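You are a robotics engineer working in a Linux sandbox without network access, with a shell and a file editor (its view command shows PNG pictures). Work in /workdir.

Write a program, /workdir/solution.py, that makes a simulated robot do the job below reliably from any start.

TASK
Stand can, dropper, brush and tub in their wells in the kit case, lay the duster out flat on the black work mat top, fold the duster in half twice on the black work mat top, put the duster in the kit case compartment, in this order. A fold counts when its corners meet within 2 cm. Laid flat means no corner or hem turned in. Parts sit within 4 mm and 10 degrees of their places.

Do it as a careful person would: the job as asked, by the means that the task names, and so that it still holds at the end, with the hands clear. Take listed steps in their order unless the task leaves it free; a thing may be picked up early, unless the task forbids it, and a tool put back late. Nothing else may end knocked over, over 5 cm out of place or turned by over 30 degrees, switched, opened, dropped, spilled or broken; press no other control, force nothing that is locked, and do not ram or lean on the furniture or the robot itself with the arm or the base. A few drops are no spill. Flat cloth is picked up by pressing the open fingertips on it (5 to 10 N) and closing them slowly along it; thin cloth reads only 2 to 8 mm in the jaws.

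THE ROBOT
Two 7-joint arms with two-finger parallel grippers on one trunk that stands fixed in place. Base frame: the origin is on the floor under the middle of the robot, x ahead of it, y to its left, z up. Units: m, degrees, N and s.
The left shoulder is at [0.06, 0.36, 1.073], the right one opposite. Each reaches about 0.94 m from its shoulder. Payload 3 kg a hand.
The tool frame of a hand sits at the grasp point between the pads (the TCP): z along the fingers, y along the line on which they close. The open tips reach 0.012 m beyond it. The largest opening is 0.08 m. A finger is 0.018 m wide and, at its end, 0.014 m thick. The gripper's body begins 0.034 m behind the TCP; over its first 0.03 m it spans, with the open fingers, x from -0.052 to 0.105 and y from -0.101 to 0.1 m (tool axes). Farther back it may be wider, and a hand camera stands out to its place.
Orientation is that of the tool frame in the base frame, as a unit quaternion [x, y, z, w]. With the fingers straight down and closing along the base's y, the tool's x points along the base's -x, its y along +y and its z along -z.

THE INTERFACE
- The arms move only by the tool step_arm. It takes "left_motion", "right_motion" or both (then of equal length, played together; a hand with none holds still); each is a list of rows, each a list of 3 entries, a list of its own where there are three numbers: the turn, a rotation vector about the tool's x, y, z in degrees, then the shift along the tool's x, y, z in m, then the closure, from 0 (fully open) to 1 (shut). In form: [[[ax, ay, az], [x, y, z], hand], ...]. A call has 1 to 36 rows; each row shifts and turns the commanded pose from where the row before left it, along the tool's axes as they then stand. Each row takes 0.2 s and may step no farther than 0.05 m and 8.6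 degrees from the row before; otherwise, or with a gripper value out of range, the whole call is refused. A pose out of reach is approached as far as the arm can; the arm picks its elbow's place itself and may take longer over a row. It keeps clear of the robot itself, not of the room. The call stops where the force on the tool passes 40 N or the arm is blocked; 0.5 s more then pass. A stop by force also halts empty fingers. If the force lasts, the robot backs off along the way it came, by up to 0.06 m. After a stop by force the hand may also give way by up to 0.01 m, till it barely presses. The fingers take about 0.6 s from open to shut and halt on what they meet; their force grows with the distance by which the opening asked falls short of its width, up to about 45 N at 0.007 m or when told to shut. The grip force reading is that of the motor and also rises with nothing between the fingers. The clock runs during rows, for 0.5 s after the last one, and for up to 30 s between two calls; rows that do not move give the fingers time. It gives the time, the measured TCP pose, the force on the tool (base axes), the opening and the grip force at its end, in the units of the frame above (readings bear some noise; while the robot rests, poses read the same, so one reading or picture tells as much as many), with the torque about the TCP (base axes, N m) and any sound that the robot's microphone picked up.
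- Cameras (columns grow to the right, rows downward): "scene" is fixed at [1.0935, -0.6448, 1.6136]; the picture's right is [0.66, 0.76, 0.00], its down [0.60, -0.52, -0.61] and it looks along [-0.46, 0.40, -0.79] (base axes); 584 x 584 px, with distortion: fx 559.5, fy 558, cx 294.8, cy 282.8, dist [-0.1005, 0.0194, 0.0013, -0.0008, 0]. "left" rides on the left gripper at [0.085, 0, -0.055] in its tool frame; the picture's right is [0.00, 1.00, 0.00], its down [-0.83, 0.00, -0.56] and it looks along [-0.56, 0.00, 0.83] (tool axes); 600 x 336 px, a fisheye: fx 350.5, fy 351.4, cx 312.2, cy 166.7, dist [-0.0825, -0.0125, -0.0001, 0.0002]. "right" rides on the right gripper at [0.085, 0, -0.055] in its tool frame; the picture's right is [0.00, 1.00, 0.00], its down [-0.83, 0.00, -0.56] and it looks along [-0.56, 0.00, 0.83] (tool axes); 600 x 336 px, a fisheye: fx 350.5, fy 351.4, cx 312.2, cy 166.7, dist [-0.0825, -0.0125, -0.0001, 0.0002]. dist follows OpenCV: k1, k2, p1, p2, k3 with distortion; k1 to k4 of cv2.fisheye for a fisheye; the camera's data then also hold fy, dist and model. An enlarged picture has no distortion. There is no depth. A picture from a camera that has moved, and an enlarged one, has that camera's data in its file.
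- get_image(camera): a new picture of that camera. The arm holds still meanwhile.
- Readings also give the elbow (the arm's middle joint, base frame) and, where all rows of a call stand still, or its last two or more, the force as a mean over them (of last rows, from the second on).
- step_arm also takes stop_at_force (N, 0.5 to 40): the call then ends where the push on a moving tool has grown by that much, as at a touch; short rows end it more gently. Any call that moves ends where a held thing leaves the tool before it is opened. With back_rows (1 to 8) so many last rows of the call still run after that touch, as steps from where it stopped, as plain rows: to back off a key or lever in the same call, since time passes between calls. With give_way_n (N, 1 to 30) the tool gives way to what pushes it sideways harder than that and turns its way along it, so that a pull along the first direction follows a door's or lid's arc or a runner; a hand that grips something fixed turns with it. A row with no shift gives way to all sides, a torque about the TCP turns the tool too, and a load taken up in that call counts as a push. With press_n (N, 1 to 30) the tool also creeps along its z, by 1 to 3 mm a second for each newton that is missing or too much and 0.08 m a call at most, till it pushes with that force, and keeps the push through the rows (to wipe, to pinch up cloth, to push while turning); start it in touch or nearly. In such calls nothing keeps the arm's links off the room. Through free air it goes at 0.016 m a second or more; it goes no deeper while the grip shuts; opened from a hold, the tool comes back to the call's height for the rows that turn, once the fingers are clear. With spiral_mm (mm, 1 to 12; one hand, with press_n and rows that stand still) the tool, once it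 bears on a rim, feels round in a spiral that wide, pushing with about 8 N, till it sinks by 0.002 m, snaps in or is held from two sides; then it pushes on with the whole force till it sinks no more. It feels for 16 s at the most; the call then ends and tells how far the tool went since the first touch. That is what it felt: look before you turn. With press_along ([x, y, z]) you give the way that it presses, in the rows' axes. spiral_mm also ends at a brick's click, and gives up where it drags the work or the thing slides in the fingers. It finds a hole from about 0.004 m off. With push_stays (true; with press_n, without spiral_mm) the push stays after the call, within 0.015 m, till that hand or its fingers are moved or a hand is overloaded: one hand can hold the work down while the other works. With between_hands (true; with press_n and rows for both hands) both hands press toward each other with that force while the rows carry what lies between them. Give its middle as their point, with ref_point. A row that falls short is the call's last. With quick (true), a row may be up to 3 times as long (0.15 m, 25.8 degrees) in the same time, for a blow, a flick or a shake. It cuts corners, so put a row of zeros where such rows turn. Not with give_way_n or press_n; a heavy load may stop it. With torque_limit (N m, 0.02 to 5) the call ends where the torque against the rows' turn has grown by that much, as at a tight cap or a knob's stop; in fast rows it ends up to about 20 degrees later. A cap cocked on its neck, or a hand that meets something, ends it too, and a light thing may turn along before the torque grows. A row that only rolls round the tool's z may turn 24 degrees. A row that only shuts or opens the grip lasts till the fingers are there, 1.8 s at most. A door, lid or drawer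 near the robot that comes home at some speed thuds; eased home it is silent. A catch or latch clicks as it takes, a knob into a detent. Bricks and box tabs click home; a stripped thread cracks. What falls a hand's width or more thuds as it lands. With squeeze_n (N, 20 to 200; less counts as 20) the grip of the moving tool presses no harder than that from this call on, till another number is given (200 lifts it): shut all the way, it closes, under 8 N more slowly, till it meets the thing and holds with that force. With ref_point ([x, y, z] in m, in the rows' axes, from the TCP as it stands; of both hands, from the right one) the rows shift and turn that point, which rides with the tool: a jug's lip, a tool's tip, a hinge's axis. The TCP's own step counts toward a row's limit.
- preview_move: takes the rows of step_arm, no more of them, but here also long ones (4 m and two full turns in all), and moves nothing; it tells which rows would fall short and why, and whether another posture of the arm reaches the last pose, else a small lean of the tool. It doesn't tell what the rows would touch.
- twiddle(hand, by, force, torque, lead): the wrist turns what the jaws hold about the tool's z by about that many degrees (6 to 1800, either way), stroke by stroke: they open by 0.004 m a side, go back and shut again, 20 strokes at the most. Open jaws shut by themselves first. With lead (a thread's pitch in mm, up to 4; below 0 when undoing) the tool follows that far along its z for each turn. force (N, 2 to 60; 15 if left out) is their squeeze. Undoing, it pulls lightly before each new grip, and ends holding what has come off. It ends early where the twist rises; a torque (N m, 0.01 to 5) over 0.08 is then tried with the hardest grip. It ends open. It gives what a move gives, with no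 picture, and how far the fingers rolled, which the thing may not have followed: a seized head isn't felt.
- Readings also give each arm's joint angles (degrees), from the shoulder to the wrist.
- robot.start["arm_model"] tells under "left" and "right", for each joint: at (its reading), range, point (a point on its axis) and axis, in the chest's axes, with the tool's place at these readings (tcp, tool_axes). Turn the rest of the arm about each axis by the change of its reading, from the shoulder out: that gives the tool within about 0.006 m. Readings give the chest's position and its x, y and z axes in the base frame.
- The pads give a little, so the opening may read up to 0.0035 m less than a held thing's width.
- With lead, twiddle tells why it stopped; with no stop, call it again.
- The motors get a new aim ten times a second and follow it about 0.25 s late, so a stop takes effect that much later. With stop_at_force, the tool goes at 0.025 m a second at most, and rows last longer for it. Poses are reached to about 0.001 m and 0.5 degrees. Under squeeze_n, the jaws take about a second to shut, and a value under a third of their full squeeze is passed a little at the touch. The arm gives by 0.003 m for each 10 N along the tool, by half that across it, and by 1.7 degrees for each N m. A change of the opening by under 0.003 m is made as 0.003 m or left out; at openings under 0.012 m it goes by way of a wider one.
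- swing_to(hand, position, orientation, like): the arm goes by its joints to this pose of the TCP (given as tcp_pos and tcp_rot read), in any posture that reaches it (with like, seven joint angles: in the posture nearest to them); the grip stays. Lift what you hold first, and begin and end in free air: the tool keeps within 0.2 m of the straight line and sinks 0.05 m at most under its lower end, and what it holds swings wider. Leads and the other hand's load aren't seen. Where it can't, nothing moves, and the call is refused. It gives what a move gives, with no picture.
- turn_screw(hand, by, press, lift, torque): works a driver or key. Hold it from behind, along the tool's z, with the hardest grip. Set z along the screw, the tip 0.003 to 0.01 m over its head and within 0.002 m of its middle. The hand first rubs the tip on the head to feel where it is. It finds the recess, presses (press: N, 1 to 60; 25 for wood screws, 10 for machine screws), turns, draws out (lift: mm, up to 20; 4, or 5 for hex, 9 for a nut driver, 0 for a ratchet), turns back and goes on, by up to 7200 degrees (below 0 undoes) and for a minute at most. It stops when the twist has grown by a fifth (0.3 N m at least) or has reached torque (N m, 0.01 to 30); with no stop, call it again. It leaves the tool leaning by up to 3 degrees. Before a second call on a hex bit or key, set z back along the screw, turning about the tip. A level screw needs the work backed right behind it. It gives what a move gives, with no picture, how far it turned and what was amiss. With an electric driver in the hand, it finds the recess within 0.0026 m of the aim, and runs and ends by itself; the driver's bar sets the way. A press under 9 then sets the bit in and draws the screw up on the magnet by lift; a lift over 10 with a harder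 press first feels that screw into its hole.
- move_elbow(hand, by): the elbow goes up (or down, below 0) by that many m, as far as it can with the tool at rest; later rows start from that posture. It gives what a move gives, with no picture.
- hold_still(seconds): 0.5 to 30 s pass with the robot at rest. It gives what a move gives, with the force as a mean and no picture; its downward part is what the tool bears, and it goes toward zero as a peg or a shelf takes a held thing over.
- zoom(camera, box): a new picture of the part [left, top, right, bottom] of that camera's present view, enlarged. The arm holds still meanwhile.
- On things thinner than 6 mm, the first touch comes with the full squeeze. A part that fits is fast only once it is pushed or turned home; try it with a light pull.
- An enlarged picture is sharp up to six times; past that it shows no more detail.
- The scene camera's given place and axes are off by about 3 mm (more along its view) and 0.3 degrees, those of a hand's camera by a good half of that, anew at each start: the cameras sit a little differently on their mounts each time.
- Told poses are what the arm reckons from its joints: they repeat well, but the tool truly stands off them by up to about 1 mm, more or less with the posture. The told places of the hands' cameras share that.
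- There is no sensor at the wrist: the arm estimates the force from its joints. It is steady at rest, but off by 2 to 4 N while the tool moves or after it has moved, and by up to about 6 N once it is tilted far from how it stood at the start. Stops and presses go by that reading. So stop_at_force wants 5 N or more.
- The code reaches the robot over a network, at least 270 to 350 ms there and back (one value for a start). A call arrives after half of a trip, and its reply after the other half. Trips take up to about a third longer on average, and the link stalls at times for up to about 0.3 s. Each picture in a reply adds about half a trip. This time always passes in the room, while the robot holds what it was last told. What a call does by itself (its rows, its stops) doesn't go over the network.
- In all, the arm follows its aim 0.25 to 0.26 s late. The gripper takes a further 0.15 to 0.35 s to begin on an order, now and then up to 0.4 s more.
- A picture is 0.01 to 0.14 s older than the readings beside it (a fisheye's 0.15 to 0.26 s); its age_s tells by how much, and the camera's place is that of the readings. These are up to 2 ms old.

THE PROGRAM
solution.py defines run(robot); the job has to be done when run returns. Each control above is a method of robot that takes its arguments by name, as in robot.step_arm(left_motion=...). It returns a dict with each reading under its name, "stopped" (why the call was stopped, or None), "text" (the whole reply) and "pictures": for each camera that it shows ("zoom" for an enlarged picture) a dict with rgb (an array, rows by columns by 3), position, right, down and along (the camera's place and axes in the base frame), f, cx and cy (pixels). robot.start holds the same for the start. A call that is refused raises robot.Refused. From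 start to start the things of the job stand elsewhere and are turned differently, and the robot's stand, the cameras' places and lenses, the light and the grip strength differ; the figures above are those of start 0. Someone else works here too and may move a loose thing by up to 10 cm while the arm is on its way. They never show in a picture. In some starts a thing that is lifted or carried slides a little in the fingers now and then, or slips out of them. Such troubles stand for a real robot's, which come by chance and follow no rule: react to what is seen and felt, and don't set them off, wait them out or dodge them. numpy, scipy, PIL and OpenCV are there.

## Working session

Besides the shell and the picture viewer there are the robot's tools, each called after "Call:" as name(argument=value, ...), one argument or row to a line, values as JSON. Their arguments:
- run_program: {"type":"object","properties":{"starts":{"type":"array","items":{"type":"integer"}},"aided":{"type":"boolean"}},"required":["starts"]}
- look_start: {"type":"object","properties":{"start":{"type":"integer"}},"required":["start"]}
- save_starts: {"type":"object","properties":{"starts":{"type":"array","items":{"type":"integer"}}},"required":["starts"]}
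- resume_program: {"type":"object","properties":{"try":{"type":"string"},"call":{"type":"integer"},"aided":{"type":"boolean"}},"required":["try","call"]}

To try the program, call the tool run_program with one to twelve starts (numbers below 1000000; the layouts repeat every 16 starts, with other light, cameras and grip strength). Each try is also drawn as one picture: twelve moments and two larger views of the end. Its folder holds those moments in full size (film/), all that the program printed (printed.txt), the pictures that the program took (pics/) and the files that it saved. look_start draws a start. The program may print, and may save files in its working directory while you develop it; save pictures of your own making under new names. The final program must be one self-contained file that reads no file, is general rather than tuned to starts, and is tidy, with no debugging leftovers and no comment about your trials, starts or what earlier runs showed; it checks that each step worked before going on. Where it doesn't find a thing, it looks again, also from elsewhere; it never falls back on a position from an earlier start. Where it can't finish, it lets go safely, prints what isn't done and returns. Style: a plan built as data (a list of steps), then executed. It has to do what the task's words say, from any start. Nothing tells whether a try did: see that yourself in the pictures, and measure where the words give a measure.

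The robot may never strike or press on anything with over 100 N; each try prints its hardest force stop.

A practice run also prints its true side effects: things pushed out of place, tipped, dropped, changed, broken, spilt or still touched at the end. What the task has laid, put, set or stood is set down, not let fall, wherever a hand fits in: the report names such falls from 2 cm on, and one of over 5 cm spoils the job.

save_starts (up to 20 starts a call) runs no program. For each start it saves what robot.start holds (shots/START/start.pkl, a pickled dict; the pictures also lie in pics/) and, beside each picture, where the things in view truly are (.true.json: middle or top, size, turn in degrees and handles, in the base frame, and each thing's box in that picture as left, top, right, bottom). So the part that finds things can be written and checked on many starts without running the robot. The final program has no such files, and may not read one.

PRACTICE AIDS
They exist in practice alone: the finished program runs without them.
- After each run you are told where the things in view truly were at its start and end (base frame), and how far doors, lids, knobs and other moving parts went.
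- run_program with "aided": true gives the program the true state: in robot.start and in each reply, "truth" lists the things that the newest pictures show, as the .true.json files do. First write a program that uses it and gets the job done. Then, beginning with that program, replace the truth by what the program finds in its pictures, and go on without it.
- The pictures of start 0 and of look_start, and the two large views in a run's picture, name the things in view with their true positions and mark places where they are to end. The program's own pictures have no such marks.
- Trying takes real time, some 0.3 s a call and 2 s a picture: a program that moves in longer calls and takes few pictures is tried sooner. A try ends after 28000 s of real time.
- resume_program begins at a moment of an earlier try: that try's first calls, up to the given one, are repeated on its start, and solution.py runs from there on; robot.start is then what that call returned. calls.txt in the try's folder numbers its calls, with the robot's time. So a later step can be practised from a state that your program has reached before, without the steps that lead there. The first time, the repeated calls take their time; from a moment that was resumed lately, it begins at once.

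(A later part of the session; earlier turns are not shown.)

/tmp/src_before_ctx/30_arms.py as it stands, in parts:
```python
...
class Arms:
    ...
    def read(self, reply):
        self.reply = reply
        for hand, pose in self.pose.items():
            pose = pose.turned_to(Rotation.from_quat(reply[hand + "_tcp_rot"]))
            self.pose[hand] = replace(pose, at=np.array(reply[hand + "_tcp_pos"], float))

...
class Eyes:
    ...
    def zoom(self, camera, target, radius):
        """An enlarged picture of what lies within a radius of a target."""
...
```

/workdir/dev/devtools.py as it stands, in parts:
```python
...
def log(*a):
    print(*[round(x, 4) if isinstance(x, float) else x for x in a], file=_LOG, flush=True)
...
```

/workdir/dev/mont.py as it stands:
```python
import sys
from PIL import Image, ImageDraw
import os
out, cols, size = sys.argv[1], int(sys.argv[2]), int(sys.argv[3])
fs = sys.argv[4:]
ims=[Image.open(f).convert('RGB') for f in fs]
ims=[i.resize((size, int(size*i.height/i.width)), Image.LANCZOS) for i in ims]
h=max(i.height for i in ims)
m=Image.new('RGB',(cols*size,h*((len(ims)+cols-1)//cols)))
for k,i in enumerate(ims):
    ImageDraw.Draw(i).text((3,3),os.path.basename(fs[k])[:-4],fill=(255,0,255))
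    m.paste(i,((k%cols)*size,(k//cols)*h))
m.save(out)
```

View /workdir/runs/080_start111/film.png

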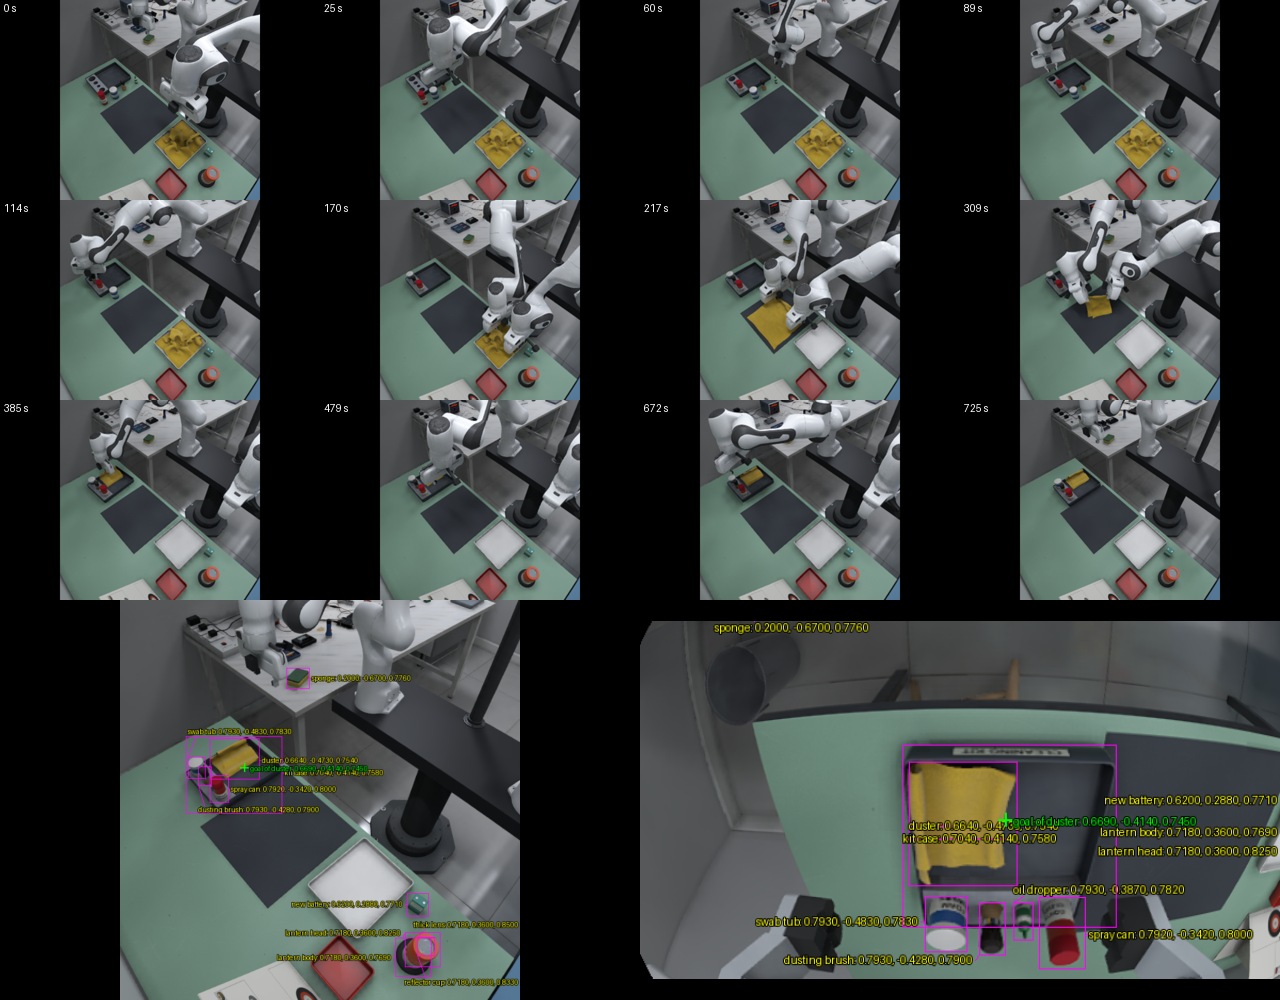

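```bash
cd /workdir; r=080_start102; awk '/===== open the duster/{f=1} f' runs/$r/log.txt | grep -v "^REC" | cut -c1-260 | head -44; python3 - <<'E'
import glob
P=sorted(glob.glob('/workdir/runs/080_start102/pics/*zoom.png')); print(P[-17:])
import os
os.system('python3 dev/mont.py /tmp/m.png 3 500 '+' '.join([P[-16],P[-15],P[-13]]))
E
```

```text
===== open the duster out on the mat call 95
#96 t=167.4 real=215 l18,r18   | l [0.5204,0.4826,1.0401] F[0.5,-0.6,1.1] w0.0389 g0.0 J[34,-15,-47,135,-13,56,-95] | r [0.4859,0.1323,1.1332] F[0.8,-1.0,-2.4] w0.04 g0.1 J[34,18,18,87,-5,76,53]
#97 zoom camera=right,box=[177, 16, 446, 286]
#98 t=173.2 real=222 l19,r19   | l [0.6021,0.2025,0.784] F[1.6,1.1,-0.3] w0.027 g0.1 J[30,33,-12,120,-9,33,-55] | r [0.6195,0.0538,0.7852] F[-0.1,-2.1,-1.7] w0.0338 g0.1 J[17,48,20,96,-10,32,-59]
#99 t=175.3 real=226 l4,r4,stop_at_force=7   | l [0.6017,0.2012,0.764] F[2.9,0.1,0.9] w0.0248 g0.1 J[30,36,-11,119,-10,30,-55] | r [0.62,0.0552,0.7644] F[0.2,-1.7,0.4] w0.0338 g0.0 J[17,51,20,95,-10,30,-59]
#100 t=187.2 real=259 l13,r13,press_n=7,press_along=[-0.001294764359360213, -0.0016619134675997197, 0.9999977808119777]   | l [0.6025,0.2019,0.7595] F[1.2,-0.6,6.4] w0.0025 g18.9 J[29,36,-11,119,-9,29,-55] | r [0.6199,0.0572,0.7591] F[-1.2,-1.8,6.8] w0.0 g4.1 
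#101 t=190.7 real=269 r8   | r [0.6195,0.0572,0.7592] F[-1.1,-1.6,2.8] w0.0 g19.0 J[18,52,20,94,-10,30,-59]
TROUBLE the right hand has pinched 0.0 mm of cloth
===== recover open the duster out on the mat call 101
#102 hold_still seconds=0.5
#103 t=193.1 real=275 l1,r1   | l [0.6018,0.2023,0.7602] F[0.8,-0.2,0.7] w0.0025 g18.4 J[29,36,-11,119,-10,30,-55] | r [0.6193,0.0572,0.7602] F[-1.2,-1.7,0.9] w0.0 g20.0 J[18,52,20,94,-10,30,-59]
#104 t=199.1 real=292 l14,r14,press_n=6,press_along=[0.0014016462915810558, -0.0012980487924816595, 0.999998175226838]   | l [0.6026,0.2031,0.7597] F[2.2,-1.9,5.7] w0.0288 g0.0 J[29,36,-11,119,-10,30,-55] | r [0.6211,0.0581,0.7596] F[0.8,-0.8,5.2] w0.0378 g0.1
#105 t=200.7 real=296 l3,r3   | l [0.6019,0.2029,0.8568] F[0.7,-0.1,-0.8] w0.0288 g0.0 J[26,23,-8,121,-12,40,-55] | r [0.6193,0.0579,0.856] F[0.5,-0.5,-2.2] w0.0378 g0.1 J[15,41,23,98,-8,37,-58]
#106 t=205.4 real=300 l17,r17   | l [0.5198,0.4849,1.0407] F[0.7,1.0,-0.3] w0.0407 g0.2 J[2,-10,-16,135,-4,55,-102] | r [0.4901,0.1343,1.1319] F[-0.4,-0.5,-0.4] w0.041 g0.0 J[37,18,14,86,-4,76,51]
#107 zoom camera=right,box=[176, 18, 446, 287]
   JUDGE 0 0 0.504 99 {'name': 'duster', 'centre': [0.673, 0.136, 0.755], 'corners': [[0.582, 0.033, 0.745], [0.791, 0.059, 0.745], [0.772, 0.238, 0.745], [0.573, 0.216, 0.749]], 'top_z': 0.79, 'own_corners': [[0.573, 0.216, 0.749], [0.582, 0.033, 0.745], [0.7
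===== open the duster out on the mat call 107
#108 t=207.4 real=303 l3,r3   | l [0.5208,0.4847,1.0398] F[0.6,0.6,1.1] w0.0407 g0.1 J[2,-10,-17,135,-3,56,-102] | r [0.4882,0.1355,1.132] F[-0.9,-1.0,0.0] w0.041 g0.1 J[37,18,14,86,-4,76,52]
#109 zoom camera=right,box=[175, 18, 445, 287]
#110 t=212.5 real=309 l18,r18   | l [0.6037,0.204,0.7854] F[1.2,-0.8,0.9] w0.0266 g0.1 J[19,32,-1,119,-20,34,-49] | r [0.6211,0.0524,0.7857] F[-0.2,-1.0,-0.2] w0.0349 g0.2 J[18,48,19,96,-8,31,-60]
#111 t=214.2 real=313 l4,r4,stop_at_force=7   | l [0.6049,0.2028,0.7639] F[0.0,-0.3,1.6] w0.0266 g0.1 J[19,35,-1,118,-20,32,-48] | r [0.621,0.0543,0.7635] F[0.1,-0.4,-1.3] w0.0349 g0.1 J[18,51,19,95,-8,30,-60]
#112 t=219.2 real=326 l13,r13,press_n=7,press_along=[0.0020589130896810776, 0.0004485266822992947, 0.9999977798478876]   | l [0.6052,0.2033,0.7604] F[-1.2,0.2,7.1] w0.0 g19.0 J[18,36,-1,118,-20,31,-49] | r [0.6226,0.0575,0.7594] F[0.7,-0.2,6.9] w0.0025 g21.0 J
TROUBLE the left hand has pinched 0.0 mm of cloth
===== recover open the duster out on the mat call 112
#113 hold_still seconds=0.5
#114 t=221.5 real=333 l1,r1   | l [0.6045,0.2042,0.7613] F[-0.1,-0.5,1.4] w0.0 g19.0 J[18,36,-1,118,-20,32,-49] | r [0.6217,0.0571,0.7594] F[1.1,-0.8,0.6] w0.0025 g21.3 J[19,52,18,94,-8,30,-59]
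#115 t=226.3 real=347 l14,r14,press_n=6,press_along=[0.0021374688799321397, 0.00039120534103416666, 0.9999976390897973]   | l [0.6057,0.2041,0.7606] F[1.5,0.3,6.9] w0.0292 g0.1 J[18,36,-1,118,-20,32,-49] | r [0.6222,0.0579,0.7594] F[0.9,-1.6,6.5] w0.0378 g0.0 
#116 t=227.7 real=351 l3,r3   | l [0.6042,0.2046,0.8565] F[1.7,-0.2,-0.5] w0.0292 g0.0 J[17,23,1,120,-18,41,-52] | r [0.6217,0.0568,0.8558] F[-0.3,0.1,-2.3] w0.0382 g0.1 J[16,41,22,98,-7,37,-59]
#117 t=232.4 real=355 l17,r17   | l [0.5201,0.4849,1.0416] F[-0.4,-0.7,-0.4] w0.0382 g0.1 J[-1,-10,-14,135,-3,55,-103] | r [0.4878,0.1345,1.1321] F[-0.5,0.1,-1.1] w0.041 g0.0 J[38,18,13,86,-4,76,51]
#118 zoom camera=right,box=[175, 18, 445, 287]
   JUDGE 0 0 0.507 103 {'name': 'duster', 'centre': [0.675, 0.136, 0.755], 'corners': [[0.582, 0.033, 0.745], [0.792, 0.059, 0.745], [0.773, 0.238, 0.745], [0.569, 0.215, 0.745]], 'top_z': 0.79, 'own_corners': [[0.569, 0.215, 0.745], [0.582, 0.033, 0.745], [0.
===== open the duster out on the mat call 118
#119 t=234.4 real=357 l3,r3   | l [0.5203,0.485,1.0406] F[-0.3,0.0,-0.6] w0.0382 g0.1 J[-1,-10,-14,135,-3,55,-103] | r [0.4892,0.1356,1.131] F[0.1,0.0,-0.8] w0.041 g0.1 J[38,18,13,86,-4,77,52]
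#120 zoom camera=right,box=[178, 18, 448, 288]
#121 t=239.5 real=363 l18,r18   | l [0.6078,0.2032,0.7843] F[0.3,0.9,-0.7] w0.0252 g0.1 J[17,33,1,118,-21,35,-48] | r [0.6241,0.0543,0.7854] F[-0.3,-0.6,-2.6] w0.0349 g0.1 J[18,49,19,95,-7,32,-61]
#122 t=241.2 real=367 l4,r4,stop_at_force=7   | l [0.6079,0.2024,0.7633] F[-0.3,-1.1,0.5] w0.0252 g0.1 J[19,36,-1,117,-20,32,-48] | r [0.6248,0.0546,0.7647] F[1.2,0.9,-0.3] w0.0349 g0.0 J[18,51,18,94,-7,30,-61]
#123 t=247.0 real=382 l13,r13,press_n=7,press_along=[0.003580029765894948, -0.0016648058997305838, 0.9999922058737215]   | l [0.6081,0.203,0.76] F[0.6,-0.4,6.2] w0.0 g19.6 J[19,36,-1,117,-20,32,-49] | r [0.6257,0.057,0.7592] F[0.2,1.2,7.3] w0.0025 g25.4 J[19,5
TROUBLE the left hand has pinched 0.0 mm of cloth
===== recover open the duster out on the mat call 123
#124 hold_still seconds=0.5
#125 t=249.3 real=387 l1,r1   | l [0.6082,0.2039,0.7606] F[0.7,0.1,1.4] w0.0 g19.6 J[19,36,-1,117,-20,32,-49] | r [0.6245,0.0567,0.7596] F[0.9,1.5,0.4] w0.0025 g25.1 J[19,52,18,93,-8,30,-61]
#126 t=254.5 real=401 l14,r14,press_n=6,press_along=[-0.0014169037695345608, 0.0004569368210643193, 0.9999988917956106]   | l [0.6087,0.2039,0.7606] F[-0.2,0.8,4.7] w0.0295 g0.1 J[18,36,-1,117,-20,32,-49] | r [0.625,0.0573,0.7594] F[1.1,-0.5,6.7] w0.0378 g0.1 
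#127 t=255.9 real=405 l3,r3   | l [0.6066,0.2037,0.8577] F[0.0,-0.6,0.1] w0.0295 g0.0 J[17,23,1,120,-18,41,-52] | r [0.6241,0.057,0.855] F[-1.6,-2.4,-2.0] w0.0378 g0.0 J[17,41,21,97,-6,38,-60]
#128 t=260.6 real=408 l17,r17   | l [0.5188,0.4834,1.0421] F[1.2,0.2,0.5] w0.0385 g0.1 J[-1,-11,-14,135,-3,55,-102] | r [0.4885,0.1347,1.1321] F[-0.8,0.3,-2.2] w0.0407 g0.1 J[39,18,12,86,-4,77,51]
['/workdir/runs/080_start102/pics/118_zoom.png', '/workdir/runs/080_start102/pics/121_zoom.png', '/workdir/runs/080_start102/pics/133_zoom.png', '/workdir/runs/080_start102/pics/135_zoom.png', '/workdir/runs/080_start102/pics/146_zoom.png', '/workdir/runs/080_start102/pics/148_zoom.png', '/workdir/runs/080_start102/pics/159_zoom.png', '/workdir/runs/080_start102/pics/161_zoom.png', '/workdir/runs/080_start102/pics/172_zoom.png', '/workdir/runs/080_start102/pics/174_zoom.png', '/workdir/runs/080_start102/pics/184_zoom.png', '/workdir/runs/080_start102/pics/186_zoom.png', '/workdir/runs/080_start102/pics/197_zoom.png', '/workdir/runs/080_start102/pics/199_zoom.png', '/workdir/runs/080_start102/pics/209_zoom.png', '/workdir/runs/080_start102/pics/211_zoom.png', '/workdir/runs/080_start102/pics/221_zoom.png']
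```

View /tmp/m.png

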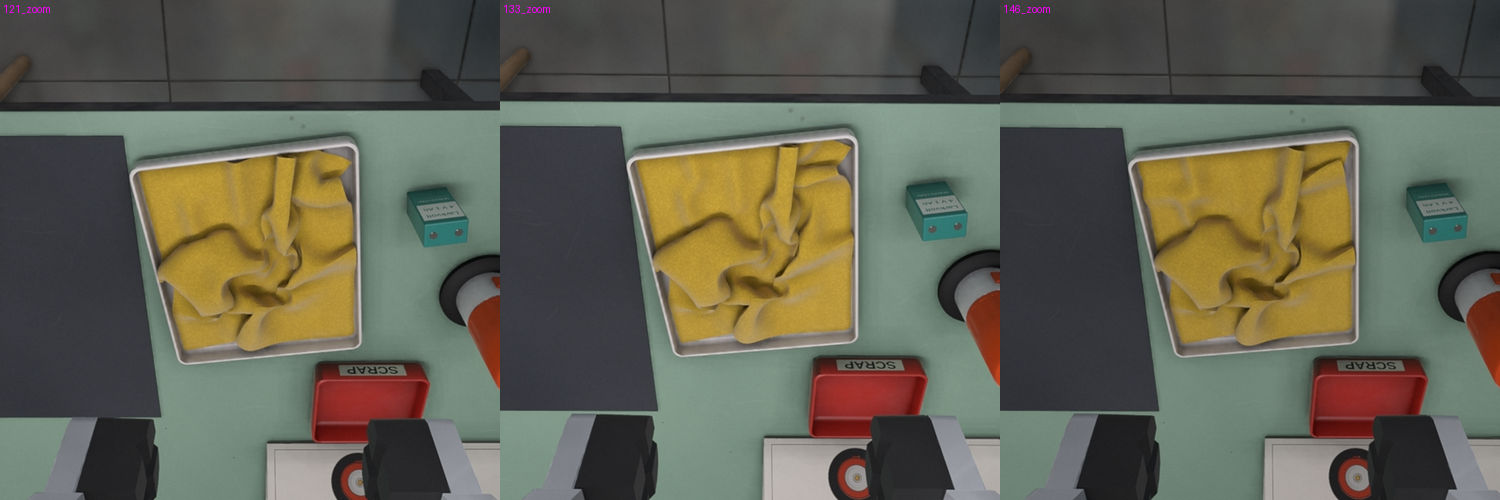

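```bash
cd /workdir; r=080_start97; awk '/===== open the duster/{f=1} f' runs/$r/log.txt | grep  "=====\|JUDGE\|limit\|TROUBLE" | sed -E "s/\{'name.*'own_corners'/ own/" | cut -c1-250; python3 - <<'E'
import glob,re,os
run='080_start97'
L=open(f'/workdir/runs/{run}/log.txt').read().splitlines(); P=sorted(glob.glob(f'/workdir/runs/{run}/pics/*_zoom.png')); k=-1; S=[]
for l in L:
    if re.match(r'#\d+ zoom',l): k+=1
    if l.strip().startswith('JUDGE'): S.append(P[k])
os.system('python3 dev/mont.py /tmp/m.png 5 300 '+' '.join(S[:20]))
E
```

```text
===== open the duster out on the mat call 131
#141 t=300.3 real=390 l11,r11 STOP row 1 (left hand): the force on the tool passed its limit at 40 N (the readings are from after the stop); the commanded pose is now the measured one  | l [0.8512,-0.0156,0.7928] F[0.1,0.1,-2.6] w0.0108 g0.0 J[37,79,
   JUDGE 1 1 0.792 94  own: [[0.848, -0.007, 0.76], [0.855, -0.272, 0.743], [0.679, -0.239, 0.743], [0.724, 0.024, 0.743]], 'lies_open': 0.78}
===== lay the duster flat call 143
   JUDGE 1 1 0.992 94  own: [[0.896, 0.016, 0.743], [0.893, -0.251, 0.743], [0.624, -0.252, 0.743], [0.63, 0.017, 0.743]], 'lies_open': 1.0}
   JUDGE 2 1 0.995 95  own: [[0.895, 0.016, 0.743], [0.892, -0.25, 0.743], [0.623, -0.252, 0.743], [0.628, 0.018, 0.743]], 'lies_open': 1.0}
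   JUDGE 2 1 0.995 94  own: [[0.894, 0.016, 0.743], [0.892, -0.249, 0.743], [0.622, -0.251, 0.743], [0.628, 0.019, 0.743]], 'lies_open': 1.0}
===== recover lay the duster flat call 167
   JUDGE 0 0 0.997 94  own: [[0.894, 0.016, 0.743], [0.892, -0.249, 0.743], [0.622, -0.251, 0.743], [0.628, 0.019, 0.743]], 'lies_open': 1.0}
===== open the duster out on the mat call 170
#179 t=413.8 real=598 l21,r21 STOP row 20 (left hand): the force on the tool passed its limit at 40 N (the readings are from after the stop); the commanded pose is now the measured one  | l [0.8388,-0.0141,0.812] F[0.1,1.5,-1.9] w0.0025 g20.2 J[20,74
TROUBLE stopped in row 20 (left hand): the force on the tool passed its limit at 40 N (the readings are from after the stop); the commanded pose is now the measured one
===== recover open the duster out on the mat call 179
   JUDGE 0 0 0.73 102  own: [[0.672, 0.012, 0.746], [0.67, -0.254, 0.743], [0.832, -0.249, 0.745], [0.846, 0.012, 0.743]], 'lies_open': 0.73}
===== open the duster out on the mat call 183
   JUDGE 1 1 0.781 99  own: [[0.853, 0.004, 0.749], [0.843, -0.262, 0.745], [0.659, -0.254, 0.743], [0.728, 0.003, 0.743]], 'lies_open': 0.79}
===== lay the duster flat call 195
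   JUDGE 1 1 0.873 111  own: [[0.876, 0.031, 0.741], [0.895, -0.235, 0.743], [0.626, -0.251, 0.743], [0.696, 0.006, 0.743]], 'lies_open': 0.9}
===== recover lay the duster flat call 206
   JUDGE 0 0 0.873 108  own: [[0.876, 0.031, 0.741], [0.895, -0.235, 0.743], [0.626, -0.251, 0.743], [0.696, 0.006, 0.743]], 'lies_open': 0.9}
===== open the duster out on the mat call 209
#217 t=522.8 real=789 l21,r21 STOP row 20 (left hand): the force on the tool passed its limit at 40 N (the readings are from after the stop); the commanded pose is now the measured one  | l [0.839,-0.0119,0.8081] F[-0.4,-1.0,-1.7] w0.0032 g37.3 J[21,
TROUBLE stopped in row 20 (left hand): the force on the tool passed its limit at 40 N (the readings are from after the stop); the commanded pose is now the measured one
===== recover open the duster out on the mat call 217
   JUDGE 0 0 0.703 124  own: [[0.735, 0.031, 0.768], [0.67, -0.212, 0.743], [0.838, -0.27, 0.744], [0.854, -0.016, 0.744]], 'lies_open': 0.7}
===== open the duster out on the mat call 221
TROUBLE the left hand has pinched 0.0 mm of cloth
===== recover open the duster out on the mat call 226
   JUDGE 0 0 0.692 123  own: [[0.731, 0.022, 0.769], [0.673, -0.215, 0.743], [0.84, -0.27, 0.744], [0.854, -0.016, 0.744]], 'lies_open': 0.69}
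===== open the duster out on the mat call 230
TROUBLE the left hand has pinched 0.0 mm of cloth
===== recover open the duster out on the mat call 235
   JUDGE 0 0 0.649 111  own: [[0.723, 0.028, 0.753], [0.743, -0.204, 0.743], [0.841, -0.271, 0.744], [0.851, -0.017, 0.744]], 'lies_open': 0.65}
===== open the duster out on the mat call 241
   JUDGE 1 1 0.714 115  own: [[0.847, 0.004, 0.747], [0.816, -0.256, 0.744], [0.714, -0.291, 0.743], [0.747, -0.034, 0.743]], 'lies_open': 0.71}
===== lay the duster flat call 253
   JUDGE 1 1 0.906 96  own: [[0.873, 0.028, 0.746], [0.886, -0.227, 0.763], [0.627, -0.258, 0.743], [0.658, -0.002, 0.743]], 'lies_open': 0.91}
   JUDGE 2 1 0.892 97  own: [[0.851, 0.028, 0.746], [0.876, -0.209, 0.763], [0.621, -0.256, 0.743], [0.637, 0.004, 0.743]], 'lies_open': 0.9}
   JUDGE 2 1 0.87 100  own: [[0.829, 0.028, 0.745], [0.866, -0.192, 0.763], [0.614, -0.254, 0.743], [0.617, 0.006, 0.743]], 'lies_open': 0.88}
===== recover lay the duster flat call 276
   JUDGE 0 0 0.872 98  own: [[0.829, 0.028, 0.745], [0.866, -0.192, 0.763], [0.614, -0.254, 0.743], [0.617, 0.006, 0.743]], 'lies_open': 0.88}
===== open the duster out on the mat call 279
   JUDGE 1 1 0.721 104  own: [[0.701, 0.028, 0.748], [0.681, -0.234, 0.743], [0.847, -0.264, 0.744], [0.841, -0.007, 0.744]], 'lies_open': 0.73}
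===== lay the duster flat call 290
   JUDGE 1 1 0.954 128  own: [[0.631, 0.017, 0.745], [0.627, -0.229, 0.743], [0.882, -0.266, 0.744], [0.887, -0.003, 0.743]], 'lies_open': 0.97}
   JUDGE 2 1 0.976 127  own: [[0.628, 0.023, 0.745], [0.617, -0.231, 0.743], [0.872, -0.271, 0.744], [0.885, -0.009, 0.743]], 'lies_open': 0.99}
   JUDGE 2 1 0.978 129  own: [[0.626, 0.024, 0.745], [0.607, -0.231, 0.741], [0.861, -0.278, 0.744], [0.881, -0.016, 0.743]], 'lies_open': 1.0}
===== recover lay the duster flat call 313
   JUDGE 0 0 0.982 129  own: [[0.626, 0.024, 0.745], [0.607, -0.231, 0.741], [0.861, -0.278, 0.744], [0.881, -0.016, 0.743]], 'lies_open': 1.0}
```

View /tmp/m.png

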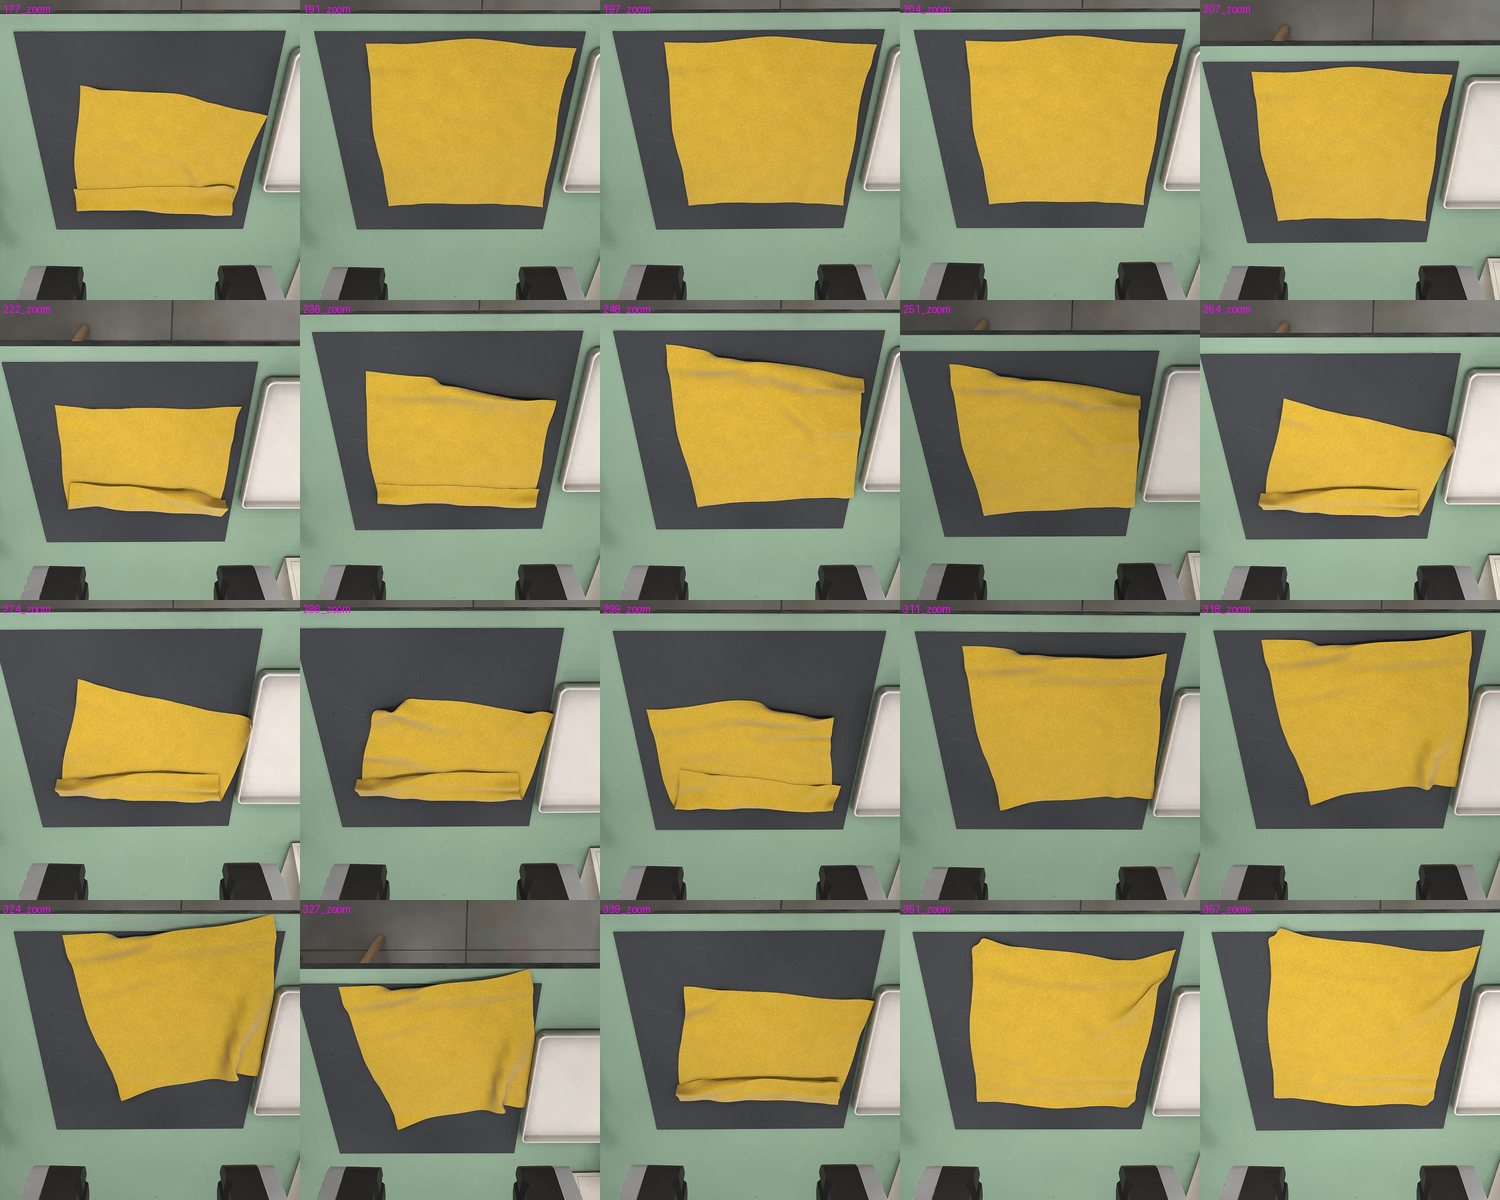

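```bash
cd /workdir; r=080_start97; grep -n "find_mat" runs/$r/log.txt; for q in runs/080_* runs/070_*; do echo $q $(grep find_mat $q/log.txt | tail -1 | cut -c20-); done; grep "^#13[4-9] \|^#14[0-2] \|^#179 " runs/$r/log.txt | cut -c1-420; awk '/===== open the duster/{f=1} f' runs/070_start1/log.txt | sed -n 7,12p | cut -c1-300; grep -m2 '"aim": 2' runs/$r/log.txt; grep -n "def find_mat" -A42 src/20_find.py; grep -n "def get_bearings" -A40 src/40_parts.py
```

```text
3:    find_mat Frame(origin=array([ 0.794, -0.146]), yaw=0.0)
runs/080_start100 origin=array([ 0.73, -0.15]), yaw=0.0)
runs/080_start101 origin=array([ 0.726, -0.146]), yaw=0.0)
runs/080_start102 origin=array([ 0.722, -0.142]), yaw=0.0)
runs/080_start103 origin=array([ 0.734, -0.138]), yaw=0.0)
runs/080_start105 origin=array([ 0.73, -0.19]), yaw=0.0)
runs/080_start106 origin=array([ 0.734, -0.146]), yaw=0.0)
runs/080_start107 origin=array([ 0.738, -0.146]), yaw=0.0)
runs/080_start108 origin=array([ 0.734, -0.15 ]), yaw=0.0)
runs/080_start111 origin=array([ 0.738, -0.142]), yaw=0.0)
runs/080_start96 origin=array([ 0.726, -0.198]), yaw=0.0)
runs/080_start97 origin=array([ 0.794, -0.146]), yaw=0.0)
runs/080_start99 origin=array([ 0.738, -0.142]), yaw=0.0)
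runs/070_start1 origin=array([ 0.774, -0.154]), yaw=0.0)
runs/070_start10 origin=array([ 0.73, -0.13]), yaw=0.0)
runs/070_start11 origin=array([ 0.734, -0.146]), yaw=0.0)
runs/070_start12 origin=array([ 0.734, -0.146]), yaw=0.0)
runs/070_start14 origin=array([ 0.73 , -0.146]), yaw=0.0)
runs/070_start15 origin=array([ 0.734, -0.15 ]), yaw=0.0)
runs/070_start4 origin=array([ 0.734, -0.15 ]), yaw=0.0)
runs/070_start5 origin=array([ 0.726, -0.138]), yaw=0.0)
runs/070_start6 origin=array([ 0.726, -0.134]), yaw=0.0)
runs/070_start7 origin=array([ 0.73 , -0.142]), yaw=0.0)
runs/070_start8 origin=array([ 0.73 , -0.146]), yaw=0.0)
runs/070_start9 origin=array([ 0.726, -0.19 ]), yaw=0.0)
#134 t=276.4 real=329 l18,r18   | l [0.673,0.2042,0.7838] F[1.9,-0.5,-2.5] w0.0262 g0.2 J[32,42,-16,104,-1,39,-71] | r [0.675,0.0539,0.7851] F[0.5,0.7,0.3] w0.0363 g0.0 J[1,64,42,80,-38,45,-42]
#135 t=278.2 real=332 l4,r4,stop_at_force=7   | l [0.6751,0.2042,0.7642] F[0.2,-2.5,-3.7] w0.0265 g0.0 J[31,45,-16,103,-1,37,-70] | r [0.6743,0.054,0.7641] F[-1.3,0.1,-0.7] w0.0363 g0.0 J[2,66,40,79,-38,43,-41]
#136 t=287.8 real=357 l13,r13,press_n=7,press_along=[-0.0021084597368426173, -0.000718910560359278, 0.9999975187794939]   | l [0.6755,0.2058,0.7597] F[-0.2,0.1,6.8] w0.0025 g37.3 J[30,45,-15,103,-1,37,-70] | r [0.6748,0.0562,0.7596] F[-0.5,0.1,7.4] w0.0023 g34.1 J[3,67,40,79,-38,42,-41]
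#137 t=289.5 real=363 l4,r4   | l [0.6852,0.206,0.8161] F[0.4,0.7,-5.8] w0.0025 g37.2 J[30,39,-16,102,-2,43,-71] | r [0.6845,0.0553,0.8158] F[-0.1,0.1,0.1] w0.0023 g34.5 J[1,62,42,79,-36,47,-42]
#138 t=291.8 real=369 l7,r7   | l [0.6745,0.1964,1.0193] F[-1.5,-2.4,-3.1] w0.0025 g36.9 J[26,18,-12,103,4,60,-78] | r [0.6751,-0.0358,1.0193] F[0.1,1.1,-0.5] w0.0023 g34.4 J[-8,38,48,85,-29,70,-46]
#139 t=295.0 real=375 l7,r7   | l [0.6284,-0.0162,1.0291] F[0.4,-1.0,-3.0] w0.0025 g37.0 J[39,26,-7,89,3,65,-58] | r [0.628,-0.2484,1.0292] F[0.0,-0.6,-0.3] w0.0023 g34.1 J[-43,13,57,115,-13,58,-70]
#140 t=299.4 real=387 l17,r17   | l [0.8515,-0.0156,0.7936] F[1.0,-1.4,4.1] w0.0023 g36.6 J[38,79,-23,57,-1,-2,-46] | r [0.8563,-0.2494,0.7958] F[-1.1,0.2,1.4] w0.0023 g34.7 J[-12,63,26,74,-51,28,-52]
#141 t=300.3 real=390 l11,r11 STOP row 1 (left hand): the force on the tool passed its limit at 40 N (the readings are from after the stop); the commanded pose is now the measured one  | l [0.8512,-0.0156,0.7928] F[0.1,0.1,-2.6] w0.0108 g0.0 J[37,79,-22,57,-1,-2,-46] | r [0.8558,-0.2489,0.7953] F[-0.1,-1.0,0.7] w0.0103 g0.1 J[-12,63,26,74,-51,28,-52]
#142 t=305.9 real=395 l19,r19   | l [0.5192,0.2493,1.0375] F[0.5,-1.6,-1.4] w0.0398 g0.0 J[21,-11,-8,136,-2,54,-75] | r [0.6044,-0.1467,1.1278] F[0.3,0.5,-1.2] w0.0403 g0.1 J[-16,6,38,105,-4,71,24]
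#179 t=413.8 real=598 l21,r21 STOP row 20 (left hand): the force on the tool passed its limit at 40 N (the readings are from after the stop); the commanded pose is now the measured one  | l [0.8388,-0.0141,0.812] F[0.1,1.5,-1.9] w0.0025 g20.2 J[20,74,4,48,-131,7,57] | r [0.8464,-0.251,0.8109] F[-0.1,-1.2,-0.6] w0.0023 g37.0 J[-5,57,15,80,-33,24,-62]
#94 t=168.7 real=274 l4,r4   | l [0.6845,0.2074,0.8154] F[-0.5,0.3,-1.6] w0.0024 g27.9 J[6,39,11,102,-26,46,-56] | r [0.6849,0.0592,0.8144] F[0.2,-1.7,-0.7] w0.0022 g39.0 J[20,54,16,79,-4,43,-58]
#95 t=170.9 real=282 l7,r7   | l [0.6753,0.1986,1.0193] F[0.3,-1.7,-1.5] w0.0024 g28.7 J[-4,19,21,103,-8,60,-70] | r [0.6759,-0.0348,1.0187] F[1.5,1.4,1.1] w0.0022 g38.5 J[16,30,14,86,-8,66,-58]
#96 t=173.2 real=288 l7,r7   | l [0.6143,-0.0276,1.0299] F[-0.9,-0.5,-1.0] w0.0024 g28.5 J[14,26,26,91,-12,66,-48] | r [0.6134,-0.2593,1.0297] F[1.0,2.7,-1.2] w0.0022 g39.1 J[1,5,10,119,0,56,-79]
#97 t=177.9 real=304 l16,r16   | l [0.839,-0.0265,0.7917] F[-1.7,-0.8,-2.4] w0.0024 g29.0 J[26,74,-1,55,-38,14,-30] | r [0.8439,-0.2604,0.7952] F[-0.9,1.3,-0.1] w0.0022 g38.3 J[6,56,2,82,-14,18,-72]
#98 t=182.5 real=311 l11,r11   | l [0.8389,-0.0267,0.8919] F[-0.6,-2.1,-2.9] w0.0404 g0.0 J[24,60,2,65,-37,18,-33] | r [0.8439,-0.2613,0.8945] F[-1.3,0.6,0.6] w0.0402 g0.0 J[5,45,2,86,-11,24,-74]
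#99 t=187.5 real=315 l17,r17   | l [0.5188,0.2484,1.0408] F[0.3,-2.1,-3.6] w0.0404 g0.0 J[-6,-12,19,136,4,55,-79] | r [0.585,-0.1533,1.1293] F[0.5,0.2,-1.2] w0.0402 g0.1 J[22,1,-1,109,0,70,21]
REC {"stage": "lay the duster flat", "tag": "done", "aim": 2, "got": 1, "C": [[0.628, 0.018, 0.743], [0.623, -0.252, 0.743], [0.892, -0.25, 0.743], [0.895, 0.016, 0.743]], "Q": [[0.62819, 0.01549, 0.745], [0.62468, -0.25277, 0.745], [0.89208, -0.2505, 0.745], [0.89392, 0.0137, 0.745]], "n": 161}
REC {"stage": "lay the duster flat", "tag": "done", "aim": 2, "got": 1, "C": [[0.628, 0.019, 0.743], [0.622, -0.251, 0.743], [0.892, -0.249, 0.743], [0.894, 0.016, 0.743]], "Q": [[0.62778, 0.01635, 0.745], [0.62427, -0.25259, 0.745], [0.89222, -0.25001, 0.745], [0.89412, 0.01409, 0.745]], "n": 167}
94:def find_mat(view):
95-    """The mat, roughly: a dark square on the green table."""
96-    def pattern(xy):
97-        size = np.abs(xy).max(-1)
98-        return (size < MAT_SIDE / 2).astype(float), (size < MAT_SIDE / 2 + 0.02) & (size > MAT_SIDE / 2 - 0.04)
99-
100-    darkness = colour_map(view, "mat") - colour_map(view, "table")
101-    mat, fit = match_pattern(view, darkness, MAT_Z, pattern, 0.272, range(-45, 45, 3), 0.004)
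102-    return mat if fit > 0.5 else None
103-
104-
105-def edge_offsets(view, points, normals, span, rising=False):
106-    """How far along each normal the clearest edge lies, and its strength (zero where none is seen)."""
107-    offsets = np.linspace(-span, span, 61)
108-    lines = points[:, None] + normals[:, None] * offsets[:, None]
109-    slope = ndimage.gaussian_filter1d(np.sqrt(view.sample(lines)), 0.0004 / (span / 30), axis=1, order=1,
110-                                      mode="nearest") / (span / 30) * 0.001
111-    strength = slope.sum(-1) / np.sqrt(3) if rising else np.linalg.norm(slope, axis=-1)
112-    peak = (strength * (1 - 0.5 * (offsets / span) ** 2)).argmax(1)
113-    seen = view.shows(lines).all(1) & (peak > 1) & (peak < len(offsets) - 2)
114-    return offsets[peak], np.where(seen, strength[np.arange(len(points)), peak], 0.0)
115-
116-
117-def fit_wells(views, case, wells=PARTS, mount=None):
118-    """Fit the case to the wells' rims; without a known mount, fit the camera's seat as well."""
119-    around = np.array([heading(a) for a in range(0, 360, 6)])
120-    start = np.r_[case.origin, np.radians(case.yaw), CASE_BLOCK_Z, np.zeros(6) if mount is None else mount]
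121-    spread = np.r_[0.1, 0.1, 0.5 if mount is None else 0.1, 0.002, np.repeat([0.003, 0.002], 3) * (1 if mount is None else 1e-3)]
122-
123-    def centres(x):
124-        for view in views:
125-            view.seat(x[4:])
126-        return Frame(x[:2], np.degrees(x[2])).to_base(np.zeros(len(wells)), [p.well_y for p in wells], x[3])
127-
128-    def misfit(scaled):
129-        x = start + scaled * spread
130-        middles, errors = centres(x), [np.tile(scaled, 150)]
131-        for view, k, local in rays:
132-            ray = local @ view.axes.T
133-            hits = view.origin + ray * (x[3] - view.origin[2]) / ray[:, 2:]
134-            errors.append((np.linalg.norm(hits - middles[k], axis=1) - wells[k].well_radius) / 0.0005)
135-        return np.concatenate(errors)
136-
44:    def get_bearings(self):
45-        """Find the mat and the case, and seat the right hand's camera by the wells."""
46-        self.case = self.mat = None
47-        for view in self.overviews():
48-            self.case, self.mat = self.case or find_case(view), self.mat or find_mat(view)
49-            if self.case and self.mat:
50-                break
51-        else:
52-            raise Trouble("the mat or the case is not to be seen")
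53-        self.travel("left", PARKED["left"])
54-        views = []
55-        for yaw, tilt, distance in ((90, 20, 0.28), (0, 0, 0.30), (0, 15, 0.22), (-90, 20, 0.26)):
56-            middle = self.case.to_base(0, 0, CASE_BLOCK_Z)
57-            self.travel("right", looking_at(middle, distance, yaw, (tilt, 0)))
58-            views.append(self.eyes.zoom("right", middle, 0.11 if views else 0.13))
59-            if len(views) == 1:
60-                self.case = find_case(views[0]) or self.case
61-        self.case, mount, on_rim = fit_wells(views, self.case)
62-        if on_rim < 0.6:
63-            raise Trouble("the wells are not where they seemed to be")
64-        self.eyes.mount["right"] = mount
65-
66-    def look_at_case(self):
67-        """Find the case anew from above."""
68-        for distance, radius in ((0.45, 0.2), (0.6, 0.3)):
69-            view = self.look_at(self.case.to_base(*np.mean(CASE_OUTLINE, 0), CASE_RIM_Z), distance, 0, radius)
70-            case = follow_case(view, self.case)
71-            if case:
72-                self.case = case
73-                return
74-        raise Trouble("the case is not to be seen")
75-
76-    def clear_hands(self):
77-        """Open the hands where they are, and take them away from the bench."""
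78-        arms = self.arms
79-        for hand, parked in PARKED.items():
80-            arms.play({hand: [arms.pose[hand].opened(min(arms.width(hand) + 0.01, FULL_OPENING))]})
81-            arms.play({hand: self.way_to(hand, parked)}, step=0.048)
82-
83-    def ground(self, around, reach):
84-        """Points of whatever a thing may rest on near a place."""
```

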